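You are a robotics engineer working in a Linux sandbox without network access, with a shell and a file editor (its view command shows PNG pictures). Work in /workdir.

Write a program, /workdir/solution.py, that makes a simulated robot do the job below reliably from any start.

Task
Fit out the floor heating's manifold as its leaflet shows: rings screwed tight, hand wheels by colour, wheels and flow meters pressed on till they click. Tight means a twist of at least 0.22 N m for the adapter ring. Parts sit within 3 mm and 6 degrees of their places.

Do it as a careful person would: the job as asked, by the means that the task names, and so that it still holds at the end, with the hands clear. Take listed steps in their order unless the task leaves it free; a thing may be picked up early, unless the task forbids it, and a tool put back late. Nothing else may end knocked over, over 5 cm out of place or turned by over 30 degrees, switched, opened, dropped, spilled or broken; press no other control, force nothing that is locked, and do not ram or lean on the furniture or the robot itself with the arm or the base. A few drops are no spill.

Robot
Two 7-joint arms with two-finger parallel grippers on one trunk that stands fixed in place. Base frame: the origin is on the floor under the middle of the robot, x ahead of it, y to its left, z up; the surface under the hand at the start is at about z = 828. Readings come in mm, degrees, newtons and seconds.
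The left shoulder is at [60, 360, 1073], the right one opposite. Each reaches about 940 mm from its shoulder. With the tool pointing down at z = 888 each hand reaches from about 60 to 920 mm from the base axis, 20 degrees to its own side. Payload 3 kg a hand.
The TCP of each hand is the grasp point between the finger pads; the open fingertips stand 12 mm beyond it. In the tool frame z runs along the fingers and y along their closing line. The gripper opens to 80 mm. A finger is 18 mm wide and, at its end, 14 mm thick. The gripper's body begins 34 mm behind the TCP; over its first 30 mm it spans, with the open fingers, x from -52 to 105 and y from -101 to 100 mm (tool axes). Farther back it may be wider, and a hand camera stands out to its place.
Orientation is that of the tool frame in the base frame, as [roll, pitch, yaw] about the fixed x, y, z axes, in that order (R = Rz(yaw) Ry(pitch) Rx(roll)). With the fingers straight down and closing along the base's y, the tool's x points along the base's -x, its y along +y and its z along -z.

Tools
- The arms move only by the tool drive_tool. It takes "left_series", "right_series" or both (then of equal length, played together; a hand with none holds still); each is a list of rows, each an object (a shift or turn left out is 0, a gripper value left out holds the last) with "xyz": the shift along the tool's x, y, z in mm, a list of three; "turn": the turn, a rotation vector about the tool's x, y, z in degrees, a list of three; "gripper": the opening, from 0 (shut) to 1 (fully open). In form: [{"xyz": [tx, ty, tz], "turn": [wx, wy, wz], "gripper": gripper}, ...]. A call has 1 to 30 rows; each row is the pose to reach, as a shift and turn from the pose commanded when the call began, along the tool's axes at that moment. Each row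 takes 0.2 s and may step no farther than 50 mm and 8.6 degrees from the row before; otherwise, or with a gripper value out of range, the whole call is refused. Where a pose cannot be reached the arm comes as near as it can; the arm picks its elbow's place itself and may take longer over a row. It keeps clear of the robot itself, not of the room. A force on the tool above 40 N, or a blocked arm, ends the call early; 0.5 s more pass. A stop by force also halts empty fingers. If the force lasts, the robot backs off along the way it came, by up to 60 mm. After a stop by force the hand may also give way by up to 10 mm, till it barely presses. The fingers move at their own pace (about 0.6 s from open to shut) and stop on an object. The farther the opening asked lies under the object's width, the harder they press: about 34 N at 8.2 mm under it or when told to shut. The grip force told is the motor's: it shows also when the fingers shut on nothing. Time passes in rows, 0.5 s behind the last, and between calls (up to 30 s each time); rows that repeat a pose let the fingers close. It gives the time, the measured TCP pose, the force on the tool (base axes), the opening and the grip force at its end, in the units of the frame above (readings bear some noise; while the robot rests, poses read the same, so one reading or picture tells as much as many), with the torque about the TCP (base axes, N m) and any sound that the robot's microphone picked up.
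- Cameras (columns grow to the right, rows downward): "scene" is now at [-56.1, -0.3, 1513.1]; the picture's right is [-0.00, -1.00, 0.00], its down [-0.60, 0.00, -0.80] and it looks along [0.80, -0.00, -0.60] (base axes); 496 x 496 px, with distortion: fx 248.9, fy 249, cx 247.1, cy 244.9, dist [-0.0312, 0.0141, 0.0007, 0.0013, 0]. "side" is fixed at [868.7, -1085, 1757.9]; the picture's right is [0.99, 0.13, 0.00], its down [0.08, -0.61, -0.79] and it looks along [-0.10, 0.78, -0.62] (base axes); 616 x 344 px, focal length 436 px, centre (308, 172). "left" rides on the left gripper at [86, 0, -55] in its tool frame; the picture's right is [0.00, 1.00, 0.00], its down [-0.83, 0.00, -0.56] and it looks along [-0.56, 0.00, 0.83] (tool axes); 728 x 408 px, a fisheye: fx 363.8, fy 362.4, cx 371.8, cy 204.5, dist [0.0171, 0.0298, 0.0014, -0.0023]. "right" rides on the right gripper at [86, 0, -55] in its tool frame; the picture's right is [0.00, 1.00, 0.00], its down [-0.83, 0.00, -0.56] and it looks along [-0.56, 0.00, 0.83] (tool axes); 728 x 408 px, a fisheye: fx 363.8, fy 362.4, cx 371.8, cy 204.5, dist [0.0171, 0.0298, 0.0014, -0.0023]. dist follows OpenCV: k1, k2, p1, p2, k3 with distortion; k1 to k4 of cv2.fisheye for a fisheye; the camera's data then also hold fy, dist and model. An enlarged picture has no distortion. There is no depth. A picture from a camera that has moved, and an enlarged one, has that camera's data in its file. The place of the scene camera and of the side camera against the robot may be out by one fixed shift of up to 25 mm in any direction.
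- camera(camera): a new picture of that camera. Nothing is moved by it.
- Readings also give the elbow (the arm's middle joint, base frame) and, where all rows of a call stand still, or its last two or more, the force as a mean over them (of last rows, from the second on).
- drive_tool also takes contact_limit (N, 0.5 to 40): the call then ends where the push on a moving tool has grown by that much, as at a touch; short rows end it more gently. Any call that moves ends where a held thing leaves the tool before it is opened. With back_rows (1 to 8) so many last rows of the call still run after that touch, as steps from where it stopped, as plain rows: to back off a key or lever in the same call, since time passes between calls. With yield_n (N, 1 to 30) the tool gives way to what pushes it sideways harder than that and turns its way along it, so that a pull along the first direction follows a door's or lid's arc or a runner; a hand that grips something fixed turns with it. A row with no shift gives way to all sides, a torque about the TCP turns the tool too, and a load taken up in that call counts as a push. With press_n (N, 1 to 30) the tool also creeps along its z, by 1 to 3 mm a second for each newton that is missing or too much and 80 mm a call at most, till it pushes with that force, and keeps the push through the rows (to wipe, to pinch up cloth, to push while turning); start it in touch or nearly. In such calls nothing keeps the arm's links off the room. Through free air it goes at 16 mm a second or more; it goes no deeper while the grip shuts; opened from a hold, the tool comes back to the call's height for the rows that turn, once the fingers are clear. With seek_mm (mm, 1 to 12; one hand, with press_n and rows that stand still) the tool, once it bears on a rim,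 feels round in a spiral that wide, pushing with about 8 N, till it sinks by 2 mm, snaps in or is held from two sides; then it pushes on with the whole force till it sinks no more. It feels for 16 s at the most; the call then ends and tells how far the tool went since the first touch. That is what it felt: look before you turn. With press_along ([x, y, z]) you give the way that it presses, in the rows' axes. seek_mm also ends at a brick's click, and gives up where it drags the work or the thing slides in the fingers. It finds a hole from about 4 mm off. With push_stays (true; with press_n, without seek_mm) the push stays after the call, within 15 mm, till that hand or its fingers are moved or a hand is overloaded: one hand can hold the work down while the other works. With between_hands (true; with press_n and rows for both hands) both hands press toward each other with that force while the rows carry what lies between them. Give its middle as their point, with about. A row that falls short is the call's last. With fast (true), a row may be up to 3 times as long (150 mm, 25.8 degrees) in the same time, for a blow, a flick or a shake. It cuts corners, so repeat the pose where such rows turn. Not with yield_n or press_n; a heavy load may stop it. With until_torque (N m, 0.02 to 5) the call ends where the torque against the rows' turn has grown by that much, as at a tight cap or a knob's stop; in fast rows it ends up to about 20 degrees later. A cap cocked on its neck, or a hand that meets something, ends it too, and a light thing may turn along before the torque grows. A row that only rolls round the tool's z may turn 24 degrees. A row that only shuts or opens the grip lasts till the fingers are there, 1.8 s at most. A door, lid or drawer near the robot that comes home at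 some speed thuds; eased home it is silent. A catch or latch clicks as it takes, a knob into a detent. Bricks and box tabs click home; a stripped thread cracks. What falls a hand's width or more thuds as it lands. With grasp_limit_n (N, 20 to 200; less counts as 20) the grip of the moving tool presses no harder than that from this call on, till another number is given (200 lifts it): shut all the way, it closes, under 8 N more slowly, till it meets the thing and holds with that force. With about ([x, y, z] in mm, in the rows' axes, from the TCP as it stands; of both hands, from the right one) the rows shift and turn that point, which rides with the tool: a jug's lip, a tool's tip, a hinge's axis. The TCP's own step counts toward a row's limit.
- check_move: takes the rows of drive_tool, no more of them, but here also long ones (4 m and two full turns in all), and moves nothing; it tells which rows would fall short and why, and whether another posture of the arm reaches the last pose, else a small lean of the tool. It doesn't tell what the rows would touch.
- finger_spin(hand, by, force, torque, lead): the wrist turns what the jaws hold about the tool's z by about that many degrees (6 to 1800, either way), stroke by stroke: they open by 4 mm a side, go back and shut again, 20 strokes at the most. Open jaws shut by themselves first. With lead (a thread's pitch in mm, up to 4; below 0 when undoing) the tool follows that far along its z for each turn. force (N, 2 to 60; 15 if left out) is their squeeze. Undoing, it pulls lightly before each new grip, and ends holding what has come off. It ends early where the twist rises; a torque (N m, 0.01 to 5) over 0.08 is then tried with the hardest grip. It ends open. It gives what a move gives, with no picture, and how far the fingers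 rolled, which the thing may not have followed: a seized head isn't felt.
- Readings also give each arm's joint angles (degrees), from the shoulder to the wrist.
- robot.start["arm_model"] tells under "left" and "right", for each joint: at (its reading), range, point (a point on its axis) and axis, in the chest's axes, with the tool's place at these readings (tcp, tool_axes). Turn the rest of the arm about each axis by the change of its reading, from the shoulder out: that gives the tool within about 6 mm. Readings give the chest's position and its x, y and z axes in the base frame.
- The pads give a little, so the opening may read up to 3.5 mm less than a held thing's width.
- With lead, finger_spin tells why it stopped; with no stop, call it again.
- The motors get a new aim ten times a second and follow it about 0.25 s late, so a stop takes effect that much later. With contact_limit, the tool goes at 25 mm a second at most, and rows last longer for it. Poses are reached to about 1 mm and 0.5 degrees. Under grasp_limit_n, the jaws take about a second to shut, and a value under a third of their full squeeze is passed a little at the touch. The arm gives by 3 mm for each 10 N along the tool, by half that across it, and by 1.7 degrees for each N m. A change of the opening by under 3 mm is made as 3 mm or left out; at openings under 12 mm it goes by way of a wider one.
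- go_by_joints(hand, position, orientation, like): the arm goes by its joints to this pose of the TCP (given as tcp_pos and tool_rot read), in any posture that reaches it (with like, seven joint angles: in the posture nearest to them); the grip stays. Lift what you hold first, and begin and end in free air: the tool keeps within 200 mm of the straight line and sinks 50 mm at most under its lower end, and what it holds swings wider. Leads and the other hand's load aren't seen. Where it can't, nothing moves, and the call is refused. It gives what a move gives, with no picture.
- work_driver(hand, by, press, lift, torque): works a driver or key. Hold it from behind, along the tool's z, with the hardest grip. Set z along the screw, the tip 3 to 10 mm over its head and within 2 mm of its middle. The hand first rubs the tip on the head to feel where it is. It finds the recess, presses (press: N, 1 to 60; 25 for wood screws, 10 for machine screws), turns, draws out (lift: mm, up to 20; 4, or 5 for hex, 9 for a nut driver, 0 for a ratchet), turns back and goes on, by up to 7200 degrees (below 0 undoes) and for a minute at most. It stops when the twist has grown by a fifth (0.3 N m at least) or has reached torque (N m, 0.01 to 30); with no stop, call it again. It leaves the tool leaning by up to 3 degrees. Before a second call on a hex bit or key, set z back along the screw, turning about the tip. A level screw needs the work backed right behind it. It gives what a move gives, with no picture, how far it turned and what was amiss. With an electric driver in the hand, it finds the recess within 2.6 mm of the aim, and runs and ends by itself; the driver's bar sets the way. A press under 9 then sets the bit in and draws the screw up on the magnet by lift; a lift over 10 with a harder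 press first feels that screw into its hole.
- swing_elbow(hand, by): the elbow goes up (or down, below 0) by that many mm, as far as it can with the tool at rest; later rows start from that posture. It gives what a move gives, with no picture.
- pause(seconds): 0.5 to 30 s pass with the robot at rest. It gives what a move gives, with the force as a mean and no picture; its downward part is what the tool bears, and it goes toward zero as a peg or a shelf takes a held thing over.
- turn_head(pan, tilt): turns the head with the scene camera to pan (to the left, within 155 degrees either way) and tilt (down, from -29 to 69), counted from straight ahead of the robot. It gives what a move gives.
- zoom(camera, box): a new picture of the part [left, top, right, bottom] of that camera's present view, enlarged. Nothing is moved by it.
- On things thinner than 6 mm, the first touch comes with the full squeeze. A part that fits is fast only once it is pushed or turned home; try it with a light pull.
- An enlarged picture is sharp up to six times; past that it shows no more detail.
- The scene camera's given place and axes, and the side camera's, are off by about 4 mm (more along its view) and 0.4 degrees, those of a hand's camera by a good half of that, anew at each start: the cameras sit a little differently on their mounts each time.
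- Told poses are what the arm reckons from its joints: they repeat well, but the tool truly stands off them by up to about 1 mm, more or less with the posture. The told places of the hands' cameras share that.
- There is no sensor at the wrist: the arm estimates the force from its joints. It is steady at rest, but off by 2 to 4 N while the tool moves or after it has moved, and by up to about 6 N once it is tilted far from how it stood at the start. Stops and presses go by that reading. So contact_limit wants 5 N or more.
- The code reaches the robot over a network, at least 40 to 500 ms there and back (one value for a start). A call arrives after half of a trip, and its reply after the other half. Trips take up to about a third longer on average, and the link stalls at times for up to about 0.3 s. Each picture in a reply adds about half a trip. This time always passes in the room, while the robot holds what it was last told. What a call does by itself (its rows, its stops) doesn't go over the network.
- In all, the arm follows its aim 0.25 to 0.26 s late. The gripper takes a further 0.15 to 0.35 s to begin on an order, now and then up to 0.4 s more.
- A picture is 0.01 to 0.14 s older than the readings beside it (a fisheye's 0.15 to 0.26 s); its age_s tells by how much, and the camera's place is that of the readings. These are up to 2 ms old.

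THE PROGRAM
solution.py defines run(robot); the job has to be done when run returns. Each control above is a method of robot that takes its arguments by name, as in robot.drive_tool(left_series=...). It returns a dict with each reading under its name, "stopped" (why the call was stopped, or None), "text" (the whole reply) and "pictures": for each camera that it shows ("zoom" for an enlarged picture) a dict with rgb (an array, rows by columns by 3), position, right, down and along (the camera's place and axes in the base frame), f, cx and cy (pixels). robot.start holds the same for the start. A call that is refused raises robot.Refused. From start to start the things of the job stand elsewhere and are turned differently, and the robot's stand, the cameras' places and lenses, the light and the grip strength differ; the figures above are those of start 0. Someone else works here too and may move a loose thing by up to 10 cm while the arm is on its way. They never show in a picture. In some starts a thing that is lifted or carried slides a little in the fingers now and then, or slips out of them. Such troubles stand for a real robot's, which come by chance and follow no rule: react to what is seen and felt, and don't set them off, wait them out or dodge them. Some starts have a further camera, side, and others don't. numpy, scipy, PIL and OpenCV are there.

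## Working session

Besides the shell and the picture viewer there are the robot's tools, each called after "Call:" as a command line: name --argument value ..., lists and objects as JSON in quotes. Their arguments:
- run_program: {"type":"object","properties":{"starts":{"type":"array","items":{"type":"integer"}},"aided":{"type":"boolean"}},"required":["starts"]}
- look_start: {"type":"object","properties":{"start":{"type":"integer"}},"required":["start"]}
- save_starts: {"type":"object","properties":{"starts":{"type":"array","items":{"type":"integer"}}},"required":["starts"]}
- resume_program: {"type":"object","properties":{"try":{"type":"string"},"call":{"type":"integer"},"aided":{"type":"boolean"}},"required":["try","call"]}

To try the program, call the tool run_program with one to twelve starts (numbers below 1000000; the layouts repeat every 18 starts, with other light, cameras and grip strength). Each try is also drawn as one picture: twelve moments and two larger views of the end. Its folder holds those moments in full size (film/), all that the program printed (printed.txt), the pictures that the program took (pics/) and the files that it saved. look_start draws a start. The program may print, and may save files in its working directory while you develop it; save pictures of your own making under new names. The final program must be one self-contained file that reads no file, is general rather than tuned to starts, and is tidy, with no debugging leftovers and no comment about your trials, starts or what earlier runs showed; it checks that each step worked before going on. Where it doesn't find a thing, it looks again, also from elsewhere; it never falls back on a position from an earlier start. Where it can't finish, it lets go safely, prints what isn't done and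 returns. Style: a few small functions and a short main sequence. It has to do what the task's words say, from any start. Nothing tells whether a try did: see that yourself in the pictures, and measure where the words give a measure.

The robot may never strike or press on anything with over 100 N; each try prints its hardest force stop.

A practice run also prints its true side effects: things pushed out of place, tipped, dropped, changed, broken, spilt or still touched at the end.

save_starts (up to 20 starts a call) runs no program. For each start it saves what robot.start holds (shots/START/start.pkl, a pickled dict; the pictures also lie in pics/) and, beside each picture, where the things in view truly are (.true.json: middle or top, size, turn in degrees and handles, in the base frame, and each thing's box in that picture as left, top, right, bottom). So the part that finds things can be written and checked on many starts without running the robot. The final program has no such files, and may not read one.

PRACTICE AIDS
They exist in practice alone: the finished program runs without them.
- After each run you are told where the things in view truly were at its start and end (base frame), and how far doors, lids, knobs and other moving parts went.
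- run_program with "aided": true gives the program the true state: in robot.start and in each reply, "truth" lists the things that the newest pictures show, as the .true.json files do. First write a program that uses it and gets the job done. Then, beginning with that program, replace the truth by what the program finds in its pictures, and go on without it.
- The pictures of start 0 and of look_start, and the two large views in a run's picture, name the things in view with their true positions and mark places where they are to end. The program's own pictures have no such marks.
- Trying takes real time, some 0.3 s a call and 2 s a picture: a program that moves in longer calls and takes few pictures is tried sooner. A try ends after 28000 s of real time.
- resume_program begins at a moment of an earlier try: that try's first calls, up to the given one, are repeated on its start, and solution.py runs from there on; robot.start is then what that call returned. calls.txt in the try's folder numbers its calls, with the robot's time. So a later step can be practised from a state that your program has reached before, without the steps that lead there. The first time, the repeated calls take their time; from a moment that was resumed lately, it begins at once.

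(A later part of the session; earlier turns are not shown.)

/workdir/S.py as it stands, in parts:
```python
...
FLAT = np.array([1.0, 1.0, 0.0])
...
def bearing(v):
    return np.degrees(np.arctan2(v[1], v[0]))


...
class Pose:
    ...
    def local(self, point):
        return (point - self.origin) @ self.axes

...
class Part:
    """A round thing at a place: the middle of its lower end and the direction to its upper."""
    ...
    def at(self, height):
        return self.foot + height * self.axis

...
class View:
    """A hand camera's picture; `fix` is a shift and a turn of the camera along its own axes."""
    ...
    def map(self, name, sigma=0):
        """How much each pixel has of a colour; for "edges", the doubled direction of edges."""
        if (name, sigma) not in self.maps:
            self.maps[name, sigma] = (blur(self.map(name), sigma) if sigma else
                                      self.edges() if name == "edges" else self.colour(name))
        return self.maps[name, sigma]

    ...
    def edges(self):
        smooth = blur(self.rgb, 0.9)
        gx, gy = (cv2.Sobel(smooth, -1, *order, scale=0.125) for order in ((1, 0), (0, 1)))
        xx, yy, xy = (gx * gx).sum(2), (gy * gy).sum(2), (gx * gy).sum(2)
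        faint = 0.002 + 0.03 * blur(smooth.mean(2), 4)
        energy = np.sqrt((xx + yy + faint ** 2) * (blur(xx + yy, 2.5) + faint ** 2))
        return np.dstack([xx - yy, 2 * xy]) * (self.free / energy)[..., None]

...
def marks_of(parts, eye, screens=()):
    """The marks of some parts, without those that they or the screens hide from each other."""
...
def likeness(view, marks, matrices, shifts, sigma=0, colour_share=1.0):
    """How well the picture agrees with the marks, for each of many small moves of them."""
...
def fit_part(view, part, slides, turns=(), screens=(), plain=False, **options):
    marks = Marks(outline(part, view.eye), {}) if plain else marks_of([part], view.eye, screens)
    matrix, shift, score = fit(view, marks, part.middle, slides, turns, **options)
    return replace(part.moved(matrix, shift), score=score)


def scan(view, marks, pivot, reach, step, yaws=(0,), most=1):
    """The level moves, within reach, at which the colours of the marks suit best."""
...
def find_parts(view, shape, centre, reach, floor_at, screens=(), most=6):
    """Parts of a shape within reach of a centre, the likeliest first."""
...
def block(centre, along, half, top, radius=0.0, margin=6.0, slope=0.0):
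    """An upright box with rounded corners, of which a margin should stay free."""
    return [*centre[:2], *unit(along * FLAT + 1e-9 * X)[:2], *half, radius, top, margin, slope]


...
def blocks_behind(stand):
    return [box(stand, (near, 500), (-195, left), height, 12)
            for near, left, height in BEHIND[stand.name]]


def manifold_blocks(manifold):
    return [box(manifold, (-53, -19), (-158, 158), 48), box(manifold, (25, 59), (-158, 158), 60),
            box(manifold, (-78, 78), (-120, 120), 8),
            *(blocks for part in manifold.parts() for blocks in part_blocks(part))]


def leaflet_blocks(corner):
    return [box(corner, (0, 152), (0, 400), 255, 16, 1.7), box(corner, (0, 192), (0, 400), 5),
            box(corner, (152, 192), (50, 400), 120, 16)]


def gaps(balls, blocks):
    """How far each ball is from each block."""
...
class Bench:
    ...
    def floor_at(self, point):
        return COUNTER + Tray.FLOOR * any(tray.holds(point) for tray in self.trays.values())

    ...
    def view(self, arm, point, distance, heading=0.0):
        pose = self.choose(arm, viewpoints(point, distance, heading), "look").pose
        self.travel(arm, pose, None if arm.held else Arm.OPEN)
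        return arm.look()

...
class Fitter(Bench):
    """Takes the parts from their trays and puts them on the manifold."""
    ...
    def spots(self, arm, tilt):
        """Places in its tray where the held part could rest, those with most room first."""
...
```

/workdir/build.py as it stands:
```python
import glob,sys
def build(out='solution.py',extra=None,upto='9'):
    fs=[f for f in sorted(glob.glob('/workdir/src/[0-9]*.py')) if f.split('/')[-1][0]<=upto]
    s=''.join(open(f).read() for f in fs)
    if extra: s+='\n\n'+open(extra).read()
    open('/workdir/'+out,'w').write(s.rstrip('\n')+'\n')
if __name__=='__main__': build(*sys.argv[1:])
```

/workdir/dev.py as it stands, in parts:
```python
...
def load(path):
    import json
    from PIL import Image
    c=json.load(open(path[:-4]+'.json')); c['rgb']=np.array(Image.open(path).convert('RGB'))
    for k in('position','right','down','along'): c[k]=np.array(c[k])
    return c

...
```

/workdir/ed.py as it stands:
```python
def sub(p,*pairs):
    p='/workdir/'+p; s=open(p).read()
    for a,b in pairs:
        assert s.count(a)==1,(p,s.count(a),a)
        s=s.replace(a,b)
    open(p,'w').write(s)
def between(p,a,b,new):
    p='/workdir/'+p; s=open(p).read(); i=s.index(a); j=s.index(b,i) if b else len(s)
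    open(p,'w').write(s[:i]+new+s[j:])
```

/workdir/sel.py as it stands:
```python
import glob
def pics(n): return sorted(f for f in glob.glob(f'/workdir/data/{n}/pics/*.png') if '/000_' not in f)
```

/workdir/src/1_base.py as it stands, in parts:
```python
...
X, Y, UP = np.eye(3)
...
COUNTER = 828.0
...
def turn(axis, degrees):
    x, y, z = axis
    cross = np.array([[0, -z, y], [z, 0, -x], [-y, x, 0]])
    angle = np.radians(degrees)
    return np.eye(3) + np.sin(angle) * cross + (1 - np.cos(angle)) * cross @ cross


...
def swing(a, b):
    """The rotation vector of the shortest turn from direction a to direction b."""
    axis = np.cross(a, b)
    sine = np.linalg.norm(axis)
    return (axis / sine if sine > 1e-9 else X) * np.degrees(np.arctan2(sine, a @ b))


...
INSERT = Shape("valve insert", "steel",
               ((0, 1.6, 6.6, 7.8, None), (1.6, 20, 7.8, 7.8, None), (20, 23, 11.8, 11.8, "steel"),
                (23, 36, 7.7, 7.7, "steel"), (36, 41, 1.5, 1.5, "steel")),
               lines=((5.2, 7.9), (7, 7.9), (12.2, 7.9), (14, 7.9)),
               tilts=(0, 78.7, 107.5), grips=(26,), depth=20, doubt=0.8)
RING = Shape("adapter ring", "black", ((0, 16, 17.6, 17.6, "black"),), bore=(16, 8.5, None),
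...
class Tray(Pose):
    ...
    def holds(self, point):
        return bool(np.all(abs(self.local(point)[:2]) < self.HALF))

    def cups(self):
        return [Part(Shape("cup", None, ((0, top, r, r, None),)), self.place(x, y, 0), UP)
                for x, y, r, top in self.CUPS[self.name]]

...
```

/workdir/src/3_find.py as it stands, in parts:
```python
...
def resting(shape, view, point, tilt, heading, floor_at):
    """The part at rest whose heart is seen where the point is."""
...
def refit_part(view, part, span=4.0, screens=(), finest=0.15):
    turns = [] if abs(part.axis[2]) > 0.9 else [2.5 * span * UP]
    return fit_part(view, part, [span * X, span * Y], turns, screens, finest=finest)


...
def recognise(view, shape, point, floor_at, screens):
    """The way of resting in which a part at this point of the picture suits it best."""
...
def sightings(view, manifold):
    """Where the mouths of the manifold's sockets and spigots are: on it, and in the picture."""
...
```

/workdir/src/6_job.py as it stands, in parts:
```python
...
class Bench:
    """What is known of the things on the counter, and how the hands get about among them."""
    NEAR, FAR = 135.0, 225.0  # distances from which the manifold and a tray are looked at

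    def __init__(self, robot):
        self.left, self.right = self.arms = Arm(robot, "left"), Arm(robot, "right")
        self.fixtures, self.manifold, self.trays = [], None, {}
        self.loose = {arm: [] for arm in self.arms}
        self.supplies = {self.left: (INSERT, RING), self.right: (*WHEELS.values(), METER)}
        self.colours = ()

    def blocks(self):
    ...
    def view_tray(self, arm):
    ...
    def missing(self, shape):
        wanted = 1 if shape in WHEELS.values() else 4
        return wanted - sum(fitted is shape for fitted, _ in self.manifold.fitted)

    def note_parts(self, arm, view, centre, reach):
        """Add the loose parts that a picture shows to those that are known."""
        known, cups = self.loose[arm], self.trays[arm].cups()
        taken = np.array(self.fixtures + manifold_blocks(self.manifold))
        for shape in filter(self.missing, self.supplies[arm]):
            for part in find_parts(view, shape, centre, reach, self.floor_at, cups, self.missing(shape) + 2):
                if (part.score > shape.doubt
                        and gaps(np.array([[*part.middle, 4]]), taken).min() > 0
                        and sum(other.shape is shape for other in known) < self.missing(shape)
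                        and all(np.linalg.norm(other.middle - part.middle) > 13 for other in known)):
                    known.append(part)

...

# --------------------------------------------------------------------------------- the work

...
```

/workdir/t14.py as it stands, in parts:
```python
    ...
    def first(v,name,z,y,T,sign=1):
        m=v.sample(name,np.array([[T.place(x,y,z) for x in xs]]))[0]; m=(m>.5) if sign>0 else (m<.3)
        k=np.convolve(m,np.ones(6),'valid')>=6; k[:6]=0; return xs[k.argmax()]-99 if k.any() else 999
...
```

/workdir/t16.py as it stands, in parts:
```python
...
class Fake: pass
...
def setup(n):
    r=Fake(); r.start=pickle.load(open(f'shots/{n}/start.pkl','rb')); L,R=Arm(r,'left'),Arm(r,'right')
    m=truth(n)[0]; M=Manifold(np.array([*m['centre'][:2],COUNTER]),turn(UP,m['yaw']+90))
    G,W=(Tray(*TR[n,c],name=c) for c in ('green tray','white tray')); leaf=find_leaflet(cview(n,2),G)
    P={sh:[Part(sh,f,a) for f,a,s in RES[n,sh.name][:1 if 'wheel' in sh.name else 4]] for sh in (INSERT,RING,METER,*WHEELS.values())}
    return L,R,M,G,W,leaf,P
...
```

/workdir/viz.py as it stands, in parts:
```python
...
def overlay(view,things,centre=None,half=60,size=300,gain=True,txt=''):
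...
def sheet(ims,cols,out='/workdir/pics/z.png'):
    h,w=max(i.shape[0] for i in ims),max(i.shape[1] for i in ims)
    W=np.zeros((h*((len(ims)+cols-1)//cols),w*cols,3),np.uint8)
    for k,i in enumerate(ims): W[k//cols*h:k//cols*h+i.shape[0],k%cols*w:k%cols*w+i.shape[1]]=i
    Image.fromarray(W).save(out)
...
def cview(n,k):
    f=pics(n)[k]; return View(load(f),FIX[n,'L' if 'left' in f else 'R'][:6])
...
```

View /workdir/pics/z.png

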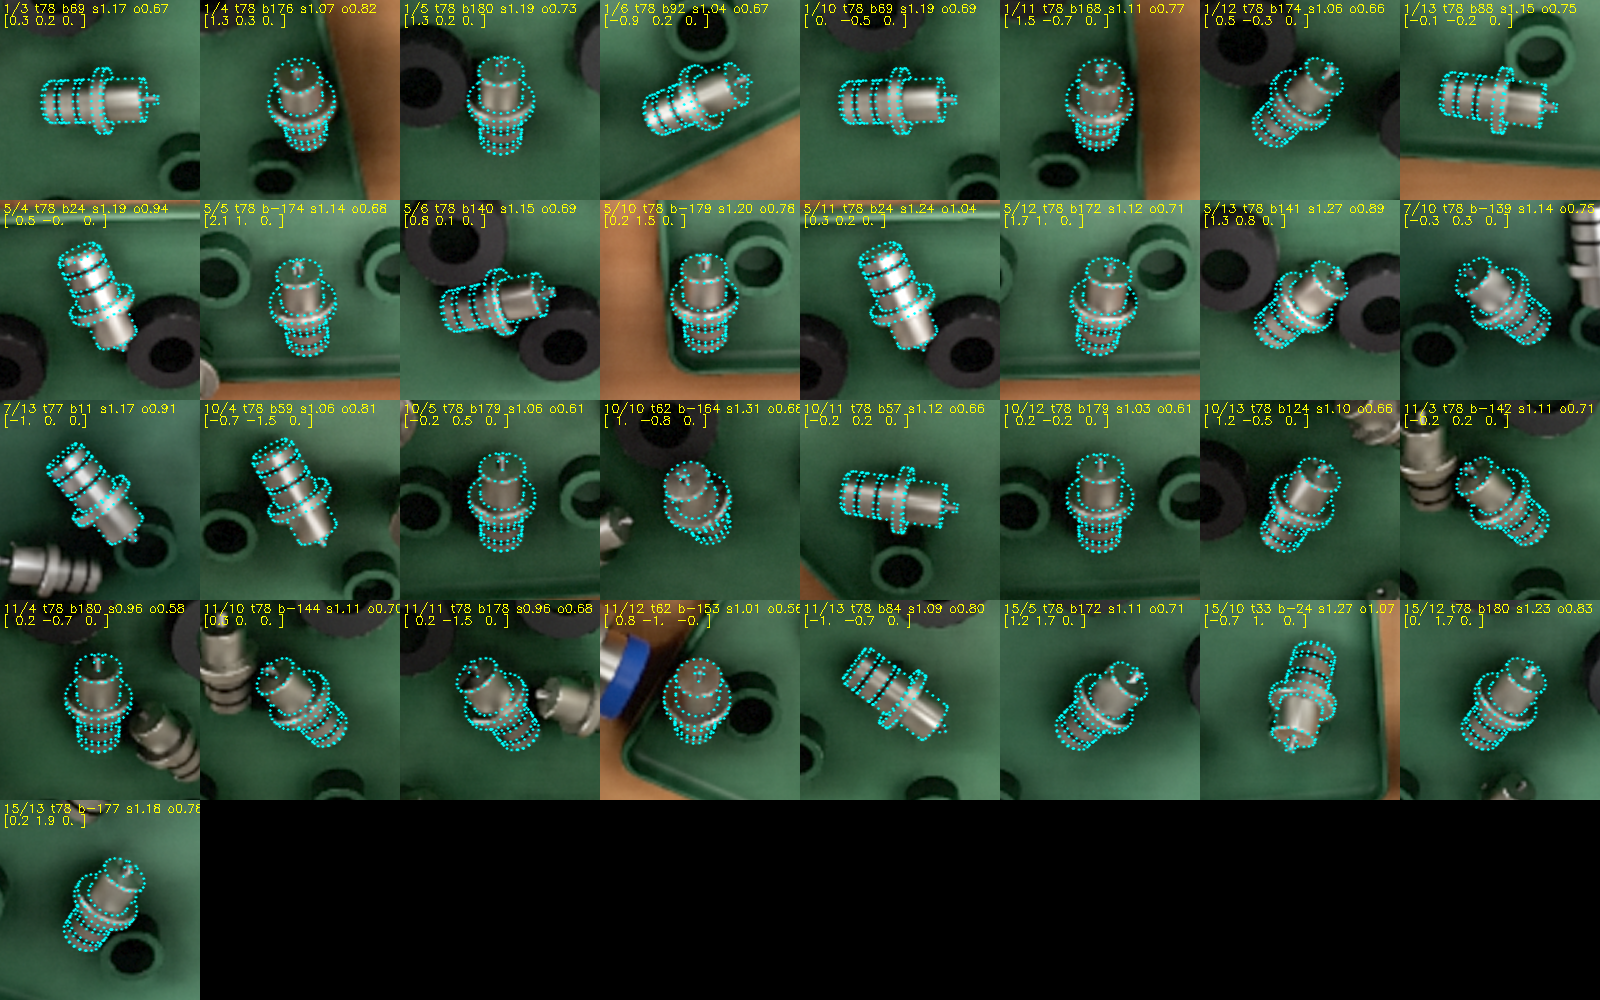

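```bash
cd /workdir && python3 - <<'E'
from ed import *
sub('src/1_base.py',('''               ((0, 1.6, 6.6, 7.8, None), (1.6, 20, 7.8, 7.8, None), (20, 23, 11.8, 11.8, "steel"),
                (23, 36, 7.7, 7.7, "steel"), (36, 41, 1.5, 1.5, "steel")),''','''               tuple((*band, "steel") for band in (
                   (0, 1.6, 6.6, 7.8), (1.6, 20, 7.8, 7.8), (20, 23, 11.8, 11.8),
                   (23, 36, 7.7, 7.7), (36, 41, 1.5, 1.5))),'''),('tilts=(0, 78.7, 107.5), grips=(26,)','tilts=(0, 78.7), grips=(26,)'))
E
cat > t30.py <<'E'
from viz import *
import sys
A=pickle.load(open('lying_all.pkl','rb')); ims=[]; res=[]; t0=time.time(); false=[]
for d in A:
    if d['kind']!=sys.argv[1]: continue
    v=View(d['pic'],d['fix']); T=Tray(*d['tray'],name='green tray')
    fl=lambda p: COUNTER+4*T.holds(p)
    F=find_parts(v,INSERT,T.origin,(112,140),fl,T.cups(),6) if d['kind']=='far' else find_parts(v,INSERT,d['point'],(24,24),fl,T.cups(),2)
    used=set()
    for c,t,b in d['lab']:
        if not T.holds(c) or (d['kind']=='near' and np.linalg.norm(c-d['point'])>3): continue
        p=min(F,key=lambda p:np.linalg.norm(p.middle-c)-10*p.score); used|={id(q) for q in F if np.linalg.norm(q.middle-c)<22}
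        if t>20 and b is None: continue
        ax=turn(UP,b or 0)@turn(Y,t)@UP; e=np.linalg.norm(p.middle-c); a=np.linalg.norm(swing(ax,p.axis))
        ok=e<4 and a<12; res.append((t,ok,p.score))
        if not ok: ims.append(overlay(v,[p],c,40,200,txt=f"{d['n']}/{d['i']} t{t} b{b or 0:.0f}\ne{e:.1f} a{a:.0f} s{p.score:.2f} t{p.tilt:.0f}"))
    if d['kind']=='far': false+=[p.score for p in F if id(p) not in used and T.holds(p.middle)]
res=np.array(res)
for nm,m in (('stand',res[:,0]<5),('lying',res[:,0]>70),('lean',(res[:,0]>=5)&(res[:,0]<=70))):
    r=res[m]; print(nm,len(r),'ok',r[:,1].sum(),'scores ok',np.sort(r[r[:,1]>0,2])[:6],np.median(r[:,2]).round(2),'bad',np.sort(r[r[:,1]==0,2]))
print('false',np.sort(false)[::-1][:8],'t',time.time()-t0)
if ims: sheet(ims[:40],8,f'pics/z{sys.argv[1]}.png')
E
(python3 t30.py far &  sleep 2; python3 t30.py near; wait)
```

```text
stand 15 ok 15.0 scores ok [1.34 1.35 1.44 1.45 1.46 1.46] 1.47 bad []
lying 30 ok 29.0 scores ok [0.96 0.96 1.03 1.04 1.06 1.07] 1.14 bad [1.14]
lean 3 ok 0.0 scores ok [] 0.9 bad [0.8  0.9  1.02]
false [] t 8.233947515487671
stand 66 ok 66.0 scores ok [0.95 1.01 1.03 1.03 1.03 1.09] 1.38 bad []
lying 72 ok 65.0 scores ok [0.7  0.8  0.81 0.81 0.81 0.81] 0.95 bad [0.69 0.8  0.86 0.91 0.93 1.06 1.15]
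lean 6 ok 0.0 scores ok [] 0.95 bad [0.68 0.83 0.9  0.99 1.05 1.06]
false [0.81 0.68 0.68 0.68 0.49 0.47 0.47 0.45] t 21.10179853439331
```

View /workdir/pics/zfar.png

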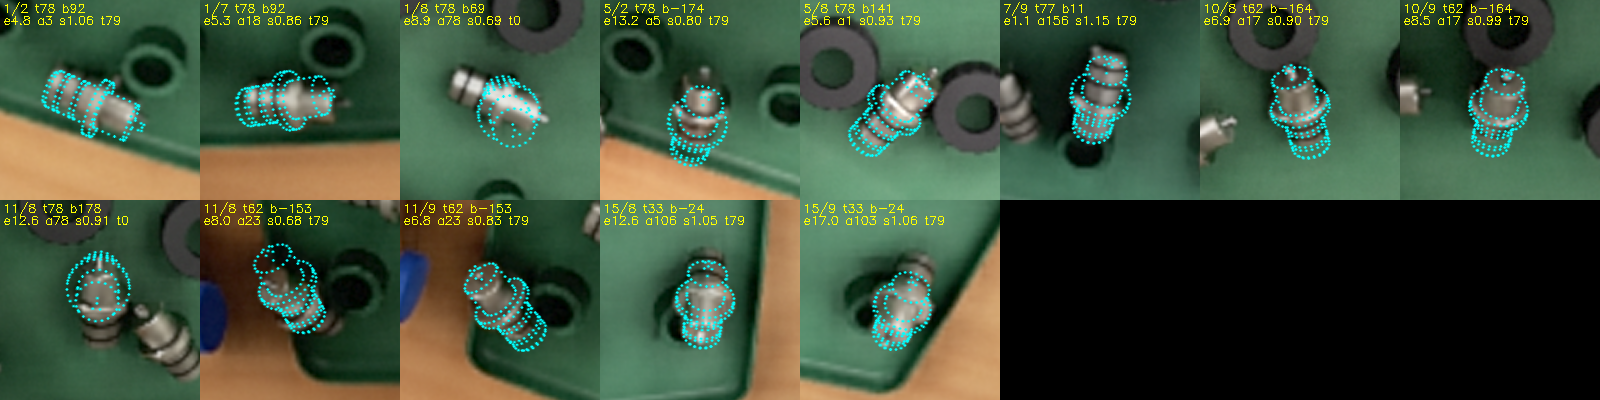

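View /workdir/pics/znear.png

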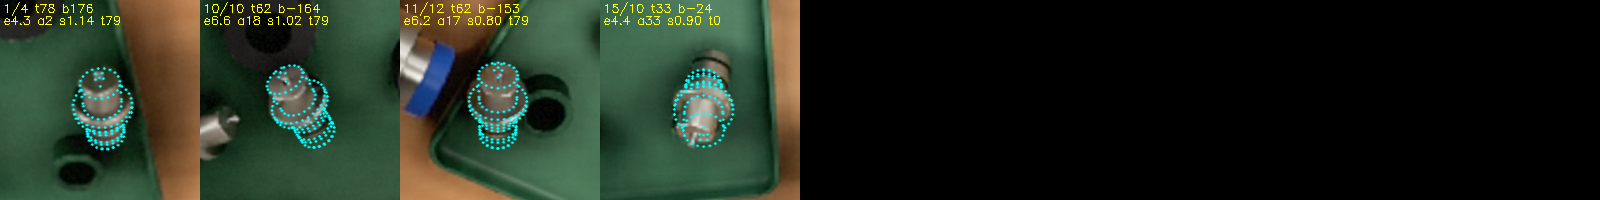

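```bash
cd /workdir && python3 - <<'E'
from ed import *
between('src/3_find.py','def recognise(','def sightings(','''def recognise(view, shape, point, floor_at, screens, tilts):
    """The way of resting in which a part at this point of the picture suits it best."""
    best = None
    for tilt in tilts:
        guesses = [resting(shape, view, point, tilt, heading, floor_at)
                   for heading in (range(0, 360, 24) if tilt else (0,))]
        rough = [fit_part(view, guess, [9 * X, 9 * Y], screens=screens, finest=1.5)
                 for guess in guesses]
        for guess in sorted(rough, key=lambda part: -part.score)[:3]:
            part = refit_part(view, guess, 6, screens, 1)
            part = resting(shape, view, part.at(shape.heart), tilt, bearing(part.axis), floor_at)
            part = refit_part(view, part, 2, screens)
            if best is None or part.score > best.score + 0.08 * (tilt not in shape.tilts):
                best = part
        if best.score > shape.doubt + 0.5:
            break
    return best


def find_parts(view, shape, centre, reach, floor_at, screens, most):
    """Parts of a shape within reach of a centre, the likeliest first."""
    guess = Part(shape, centre * FLAT + floor_at(centre) * UP, UP)
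    close = np.linalg.norm(centre - view.eye) < 230
    tilts = shape.tilts + (62, 46, 31, 112) * int(close)  # propped up by something
    found = [recognise(view, shape, guess.at(shape.heart) + shift, floor_at, screens, tilts)
             for _, shift in scan(view, marks_of([guess], view.eye), guess.foot, reach, 4, most=most)]
    return sorted(found, key=lambda part: -part.score)


''')
E
python3 - <<'E'
import pickle,numpy as np
A=pickle.load(open('/workdir/lying_all.pkl','rb'))
for k in('far','near'): print(k,np.round(np.percentile([np.linalg.norm(d['point']-d['pic']['position']) for d in A if d['kind']==k],[0,50,100])))
E
(python3 t30.py far &  sleep 2; python3 t30.py near; wait)
```

```text
far [308. 309. 310.]
near [205. 206. 245.]
stand 66 ok 66.0 scores ok [0.95 1.01 1.03 1.03 1.03 1.1 ] 1.38 bad []
lying 72 ok 68.0 scores ok [0.7  0.8  0.8  0.81 0.81 0.82] 0.96 bad [0.86 0.93 1.06 1.15]
lean 6 ok 0.0 scores ok [] 0.94 bad [0.67 0.84 0.89 0.99 1.05 1.06]
false [0.81 0.68 0.67 0.67 0.59 0.47 0.46 0.45] t 23.660152673721313
stand 15 ok 15.0 scores ok [1.34 1.35 1.44 1.46 1.46 1.46] 1.47 bad []
lying 30 ok 28.0 scores ok [0.96 0.96 1.03 1.06 1.06 1.07] 1.14 bad [1.14 1.2 ]
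lean 3 ok 3.0 scores ok [1.02 1.3  1.3 ] 1.3 bad []
false [] t 33.229262351989746
```

View /workdir/pics/znear.png

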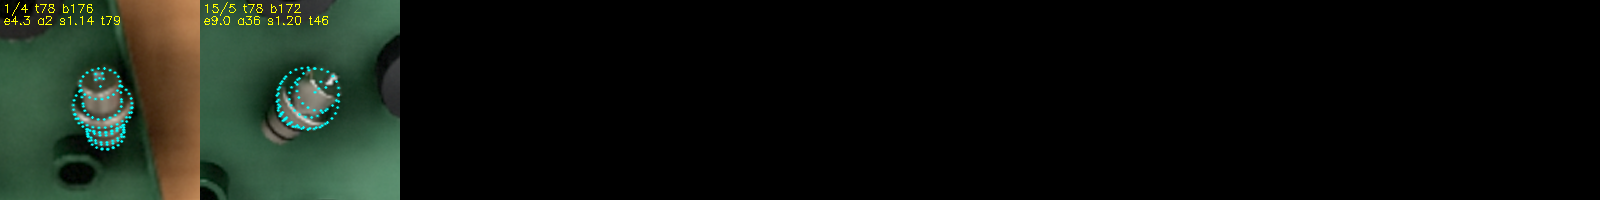

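```bash
cd /workdir && python3 - <<'E'
from viz import *
A=pickle.load(open('lying_all.pkl','rb'))
for d in A:
    if d['n']==1 and d['i'] in (2,4,11):
        T=Tray(*d['tray'],name='green tray'); print(d['i'],[(T.local(c).round(1),t) for c,t,b in d['lab']])
E
```

```text
2 [(array([ 2.3, 20.7, 16. ]), 78), (array([ 13. , 115.3,  16. ]), 78), (array([-34.1, -67.6,  16. ]), 78), (array([ 73. , -47.8,  16. ]), 78)]
4 [(array([ 2.3, 20.7, 16. ]), 78), (array([ 13. , 115.3,  16. ]), 78), (array([-34.1, -67.6,  16. ]), 78), (array([ 73. , -47.8,  16. ]), 78)]
11 [(array([-22.8,  39. ,  16. ]), 78), (array([  6.7, 128.7,  16. ]), 78), (array([-63.1, -47.1,  16. ]), 78), (array([ 41.5, -37.3,  16. ]), 78)]
```

```bash
cd /workdir && python3 - <<'E'
from ed import *
sub('src/3_find.py',('0.08 * (tilt not in shape.tilts)','0.15 * (tilt not in shape.tilts)'),
('def find_parts(view, shape, centre, reach, floor_at, screens, most):','def find_parts(view, shape, centre, reach, floor_at, screens, most, tilts):'),
('''    close = np.linalg.norm(centre - view.eye) < 230
    tilts = shape.tilts + (62, 46, 31, 112) * int(close)  # propped up by something
''',''))
sub('src/1_base.py',('depth=20, doubt=0.8)','depth=20, doubt=0.85)'))
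sub('src/6_job.py',('''    NEAR, FAR = 135.0, 225.0  # distances from which the manifold and a tray are looked at
''','''    CLOSE, NEAR, FAR = 115.0, 135.0, 225.0  # from where a part, the manifold, a tray are looked at
    PROPPED = (62, 46, 31, 112)  # tilts of a part that leans on something
'''))
between('src/6_job.py','    def note_parts(','# --------------------------------------------------------------------------------- the work','''    def note_parts(self, arm, view, shape, centre, reach, closely=False):
        """Add the loose parts of a shape that a picture shows to those that are known."""
        known, most = self.loose[arm], 2 if closely else self.missing(shape) + 2
        taken = np.array(self.fixtures + manifold_blocks(self.manifold))
        for part in find_parts(view, shape, centre, reach, self.floor_at, self.trays[arm].cups(),
                               most, shape.tilts + self.PROPPED * closely):
            line_of_sight = np.linspace([*part.middle, 4], [*view.eye, 4], 30)
            if (part.score > shape.doubt * (1 if closely else 0.78)
                    and gaps(line_of_sight, taken).min() > 0
                    and len(self.known(arm, shape)) < self.missing(shape)
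                    and all(np.linalg.norm(other.middle - part.middle) > 13 for other in known)):
                known.append(part)
                if closely:
                    return

    def known(self, arm, shape):
        return [part for part in self.loose[arm] if part.shape is shape]

    def inspect(self, arm, parts):
        """Look from nearby at those parts that lie or are not plain to see."""
        for part in parts:
            if part.tilt > 30 or part.score < part.shape.doubt + 0.35:
                view = self.view(arm, part.middle, self.CLOSE)
                self.loose[arm].remove(part)
                self.note_parts(arm, view, part.shape, part.middle, (16, 16), closely=True)

    def survey(self, arm, shape):
        """The loose parts of a shape: in their tray, or else anywhere about it."""
        view, inward = self.view_tray(arm), -np.sign(arm.chain.shoulder[1]) * Y
        self.loose[arm] = []
        for other in sorted(filter(self.missing, self.supplies[arm]), key=lambda s: -s.doubt):
            self.note_parts(arm, view, other, self.trays[arm].origin, (112, 140))
        self.inspect(arm, self.known(arm, shape))
        for shift, heading in ((-50 * X, 25), (170 * inward, 0), (-130 * inward, 0), (80 * X, -25),
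                               (330 * inward - 50 * X, 0)):
            if not self.known(arm, shape):
                centre = self.trays[arm].origin + shift
                with suppress(Trouble):
                    view = self.view(arm, centre, self.FAR, heading)
                    self.note_parts(arm, view, shape, centre, (130, 170))
                    self.inspect(arm, self.known(arm, shape))
        return self.known(arm, shape)


''')
E
cat t17.py; cat t12.py | head -40
```

```text
from t16 import *
for n in map(int,sys.argv[1:]):
    t=time.time(); L,R,M,G,W,leaf,P=setup(n)
    fix=[block(np.zeros(3),X,(2000,2000),COUNTER,margin=2),*blocks_behind(M),*blocks_behind(G),*blocks_behind(W),*leaflet_blocks(leaf)]
    def room(): return np.array([*fix,*tray_blocks(G),*tray_blocks(W),*manifold_blocks(M),*(b for ps in P.values() for p in ps for b in part_blocks(p))])
    far=max(np.linalg.norm((s.foot-a.chain.shoulder)*FLAT) for s in M.parts()[:4] for a in (L,R))
    line=f'{n} far{far:.0f} '
    if far>=890:
        os_=[cheapest(a,hooks(M),room()) for a in (L,R)]
        line+='hook '+' '.join(f'{o.cost:.1f}/{o.pose.lean:.0f}' if o else '-' for o in os_)
        M=M.shifted(-42*M.axes[:,0])
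    for arm,sh,st in [(L,s,k) for s in (INSERT,RING) for k in (3,2,1,0)]+[(R,w,k) for k,w in enumerate(WHEELS.values())]+[(R,METER,k) for k in range(4)]:
        B=room(); cache={}; opts=[]
        if sh is WHEELS['red']:
            line+=' screw'
            for k in range(4):
                os_=[cheapest(a,ring_grips(a,M.seat(RING,k),B),B) for a in (L,R)]
                line+=' '+','.join(f'{o.cost:.0f}/{o.pose.lean:.0f}' if o else '-' for o in os_)
            line+=' |'
        for p in P[sh]:
            for g in slanted_grasps(p):
                key=tuple(np.round(np.r_[g.held.axis*20,g.held.foot/4]))
                if key not in cache: cache[key]=cheapest(arm,placements(g,M.seat(sh,st)),B)
                if cache[key]: g.cost+=cache[key].cost; g.p=p; opts.append(g)
        g=cheapest(arm,opts,B)
        pin=cheapest(arm,[o for p in P[sh] if p.tilt>30 for o in pinches(p)],B,g.cost-10 if g else TOO_DEAR)
        if pin: g=pin; line+=' pinch'
        line+=' '+desc(g)
        p=min(P[sh],key=lambda p:np.linalg.norm(p.foot-g.held.carried_by(g.pose).foot)) if g else P[sh][0]
        P[sh].remove(p); M=replace(M,fitted=M.fitted+((sh,st),))
        if st==(0 if arm is L else 3): line+=' |'
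    print(line,round(time.time()-t),flush=True)
from viz import *
R=pickle.load(open('res_meter.pkl','rb')); ims=[]
for n in range(18):
    v=cview(n,3)
    for f,a,s in R[n,METER.name][:4]:
        p=Part(METER,f,a)
        if p.tilt>10: ims.append(overlay(v,[p],p.middle,40,220,gain=False,txt=f'{n} {s:.2f}'))
sheet(ims,8)
```

```bash
cd /workdir && python3 - <<'E'
from ed import *
between('src/6_job.py','    def note_parts(','    def known(','''    def note_parts(self, arm, view, shapes, centre, reach, closely=False):
        """Add the loose parts that a picture shows to those that are known."""
        known, cups = self.loose[arm], self.trays[arm].cups()
        taken = np.array(self.fixtures + manifold_blocks(self.manifold))
        found = [part for shape in shapes for part in find_parts(
            view, shape, centre, reach, self.floor_at, cups,
            2 if closely else self.missing(shape) + 2, shape.tilts + self.PROPPED * closely)]
        for part in sorted(found, key=lambda part: part.shape.doubt - part.score):
            line_of_sight = np.linspace([*part.middle, 4], [*view.eye, 4], 30)
            if (part.score > part.shape.doubt * (1 if closely else 0.78)
                    and gaps(line_of_sight, taken).min() > 0
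                    and len(self.known(arm, part.shape)) < self.missing(part.shape)
                    and all(np.linalg.norm(other.middle - part.middle) > 13 for other in known)):
                known.append(part)
                if closely:
                    return

''')
sub('src/6_job.py',('view, part.shape, part.middle, (16, 16)','view, [part.shape], part.middle, (16, 16)'),
('''        for other in sorted(filter(self.missing, self.supplies[arm]), key=lambda s: -s.doubt):
            self.note_parts(arm, view, other, self.trays[arm].origin, (112, 140))
''','''        self.note_parts(arm, view, shapes, self.trays[arm].origin, (112, 140))
'''),('''        self.loose[arm] = []
        self.note''','''        self.loose[arm], shapes = [], list(filter(self.missing, self.supplies[arm]))
        self.note'''),('self.note_parts(arm, view, shape, centre, (130, 170))','self.note_parts(arm, view, shapes, centre, (130, 170))'))
sub('src/3_find.py',('''    """Parts of a shape within reach of a centre, the likeliest first."""''','''    """What may be parts of a shape, within reach of a centre."""'''),
('''    found = [recognise(view, shape, guess.at(shape.heart) + shift, floor_at, screens, tilts)
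             for _, shift in scan(view, marks_of([guess], view.eye), guess.foot, reach, 4, most=most)]
    return sorted(found, key=lambda part: -part.score)
''','''    moves = scan(view, marks_of([guess], view.eye), guess.foot, reach, 4, most=most)
    return [recognise(view, shape, guess.at(shape.heart) + shift, floor_at, screens, tilts)
            for _, shift in moves]
'''))
E
cat t16.py | head -40
```

```text
from viz import *
import sys
class Fake: pass
TR=pickle.load(open('trays.pkl','rb'))
RES={}
for k in ('meter','insert','ring','wheel'): RES.update(pickle.load(open(f'res_{k}.pkl','rb')))
def setup(n):
    r=Fake(); r.start=pickle.load(open(f'shots/{n}/start.pkl','rb')); L,R=Arm(r,'left'),Arm(r,'right')
    m=truth(n)[0]; M=Manifold(np.array([*m['centre'][:2],COUNTER]),turn(UP,m['yaw']+90))
    G,W=(Tray(*TR[n,c],name=c) for c in ('green tray','white tray')); leaf=find_leaflet(cview(n,2),G)
    P={sh:[Part(sh,f,a) for f,a,s in RES[n,sh.name][:1 if 'wheel' in sh.name else 4]] for sh in (INSERT,RING,METER,*WHEELS.values())}
    return L,R,M,G,W,leaf,P
def desc(o):
    if o is None: return 'NONE'
    sl=np.degrees(np.arctan2(*(-o.held.axis[[0,2]])))
    return f"{o.cost:.1f}(h{bearing(-o.pose.axes[:,0]):.0f},s{sl:.0f})"
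if __name__=='__main__':
  for n in map(int,sys.argv[1:]):
    t=time.time(); L,R,M,G,W,leaf,P=setup(n); M0=M
    behind=box(M,(135,500),(-200,200),260,12)
    M=M.shifted(-X*min(max(M.origin[0]-710,0),85))
    def room(): return np.array([block(np.zeros(3),X,(2000,2000),COUNTER,margin=2),behind,*tray_blocks(G),*tray_blocks(W),*manifold_blocks(M),*leaflet_blocks(leaf),*(b for ps in P.values() for p in ps for b in part_blocks(p))])
    line=f'{n} '
    for arm,sh,st in [(L,s,k) for s in (INSERT,RING) for k in (3,2,1,0)]+[(R,w,k) for k,w in enumerate(WHEELS.values())]+[(R,METER,k) for k in range(4)]:
        if sh is METER: M=replace(M0,fitted=M.fitted)
        B=room(); cache={}; opts=[]
        for p in P[sh]:
            for g in slanted_grasps(p):
                key=tuple(np.round(np.r_[g.held.axis*20,g.held.foot/4]))
                if key not in cache: cache[key]=cheapest(arm,placements(g,M.seat(sh,st)),B)
                if cache[key]: g.cost+=cache[key].cost; g.p=p; opts.append(g)
        g=cheapest(arm,opts,B)
        if g is None:
            g=cheapest(arm,[o for p in P[sh] for o in pinches(p)],B); line+=' pinch'
        line+=' '+desc(g)
        p=min(P[sh],key=lambda p:np.linalg.norm(p.foot-g.held.carried_by(g.pose).foot)) if g else P[sh][0]
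        P[sh].remove(p); M=replace(M,fitted=M.fitted+((sh,st),))
        if st==(0 if arm is L else 3): line+=' |'
    print(line,round(time.time()-t))
```

```bash
cd /workdir && cat > t31.py <<'E'
from t16 import *
def bench(n):
    L,R,M,G,W,leaf,P=setup(n); r=Fake(); r.start=pickle.load(open(f'shots/{n}/start.pkl','rb'))
    j=Fitter(r); j.manifold=M; j.trays={j.left:G,j.right:W}
    j.fixtures=[block(np.zeros(3),X,(2000,2000),COUNTER,margin=2),*blocks_behind(M),*blocks_behind(G),*blocks_behind(W),*leaflet_blocks(leaf)]
    return j,P
if __name__=='__main__':
  for n in map(int,sys.argv[1:]):
    j,P=bench(n); line=f'{n}'; t=time.time()
    for arm,k in ((j.left,2),(j.right,3)):
        j.note_parts(arm,cview(n,k),j.supplies[arm],j.trays[arm].origin,(112,140))
        for sh in j.supplies[arm]:
            K=j.known(arm,sh); line+=f' {sh.name[:3]}'
            for p in P[sh]:
                q=min(K,key=lambda q:np.linalg.norm(q.middle-p.middle)); e=np.linalg.norm(q.middle-p.middle)
                line+=f" {q.score:.2f}{'L' if q.tilt>30 else ''}"+(f'(!{e:.0f})' if e>2 or q.axis@p.axis<.98 else '')
    print(line,round(time.time()-t),flush=True)
E
(python3 t31.py 0 1 2 3 4 5 6 7 8 > o1.txt & sleep 2; python3 t31.py 9 10 11 12 13 14 15 16 17 > o2.txt; wait); cat o1.txt o2.txt
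```

```text
0 val 1.52 1.48 1.25 1.13 ada 2.05 1.99 1.98 1.95 red 1.93 yel 1.80 gre 1.95 blu 1.82 flo 1.85 1.32L 1.32L 1.30L 3
1 val 1.44 1.39 1.25 1.14 ada 2.02 2.02 1.99 1.91 red 1.87 yel 1.83 gre 1.98 blu 1.96 flo 1.69 1.42L 1.36L 1.28L 2
2 val 1.35 1.27 1.22 0.88 ada 2.08 2.03 1.98 1.98 red 1.93 yel 1.86 gre 1.94 blu 1.93 flo 1.66 1.66 1.61 1.27L 2
3 val 1.39 1.40 1.37 1.01 ada 2.10 2.09 2.07 1.99 red 1.92 yel 1.71 gre 1.96 blu 1.97 flo 1.72 1.51 1.13L 1.22L 2
4 val 1.66 1.47 1.27 1.14 ada 2.03 2.04 1.97 1.72 red 1.90 yel 1.83 gre 1.99 blu 1.83 flo 1.29L 1.14L 1.24L 1.12L 3
5 val 1.57 1.77 1.13 1.02 ada 2.14 2.10 2.08 2.04 red 1.84 yel 1.81 gre 1.95 blu 1.86 flo 1.72 1.70 1.42L 1.07L 2
6 val 1.40 1.21 1.29 1.08 ada 2.06 2.02 1.98 1.83 red 1.79 yel 1.78 gre 1.92 blu 1.91 flo 1.71 1.69 1.33L 1.13L 2
7 val 1.44 1.42 1.20 1.30 ada 2.05 2.01 2.00 1.93 red 1.90 yel 1.80 gre 1.96 blu 1.93 flo 1.57 1.62 1.34L 1.38 2
8 val 1.30 1.44 1.24 1.18L(!20) ada 1.90 1.82 1.80 1.76 red 1.86 yel 1.87 gre 1.90 blu 1.89 flo 1.60 1.30L 1.13L 1.11L 2
9 val 1.71 1.41 1.39 1.17 ada 2.07 2.06 2.04 1.87 red 1.92 yel 1.83 gre 1.93 blu 1.90 flo 1.67 1.45L 1.35L 1.29L 2
10 val 1.42 1.36 1.24 1.01 ada 2.07 2.05 2.01 1.92 red 1.86 yel 1.80 gre 1.80 blu 1.85 flo 1.74 1.71 1.61 1.21L 2
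11 val 1.40 1.35 1.27 0.98L(!16) ada 2.12 2.07 2.05 2.01 red 1.94 yel 1.89 gre 1.85 blu 1.86 flo 1.60 1.68 1.30 1.02L 2
12 val 1.44 1.27 1.40 1.17 ada 2.01 2.01 1.92 1.89 red 1.95 yel 1.76 gre 1.97 blu 1.91 flo 1.72 1.69 1.38L 1.43 2
13 val 1.49 1.49 1.27 1.21 ada 1.97 1.95 1.92 1.84 red 1.86 yel 1.74 gre 1.90 blu 1.86 flo 1.62 1.53 1.50 1.03L 2
14 val 1.86 1.48 1.18 1.04 ada 2.08 2.04 2.01 1.98 red 1.88 yel 1.80 gre 1.95 blu 1.94 flo 1.63 1.43L 1.34L 1.34L 2
15 val 1.46 1.44 1.35 1.22 ada 2.09 2.04 2.01 1.92 red 1.90 yel 1.84 gre 1.97 blu 1.93 flo 1.67 1.52L 1.27L 1.31L 2
16 val 1.30 1.19 1.21 0.93 ada 2.16 2.10 2.09 2.05 red 1.88 yel 1.82 gre 1.98 blu 1.88 flo 1.81 1.74 1.49 1.28L 2
17 val 1.80 1.29 0.93 0.97 ada 2.07 2.00 1.98 1.82 red 1.91 yel 1.80 gre 1.94 blu 1.95 flo 1.80 1.76 1.55L 1.32L 2
```

```bash
cd /workdir && cat > t32.py <<'E'
from t31 import *
ims=[]
for n in (2,8,11,16,17,3):
    j,P=bench(n); v=cview(n,2)
    for p in P[INSERT][2:]:
        q=refit_part(v,p,2,j.trays[j.left].cups())
        m=marks_of([q],v.eye,j.trays[j.left].cups())
        e=likeness(v,m,np.eye(3)[None],np.zeros((1,3)),0,0)[0]
        ims.append(overlay(v,[m.edges[:,:3]],p.middle,30,200,txt=f'{n} {q.score:.2f} e{e:.2f}'))
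        rgb=v.rgb; v.rgb=np.dstack([v.map('steel')]*3); s=m.spots['steel']
        ims.append(overlay(v,[s[s[:,3]>0,:3]],p.middle,30,200)); v.rgb=rgb
sheet(ims,8)
E
python3 t32.py
```

```text
(no output)
```

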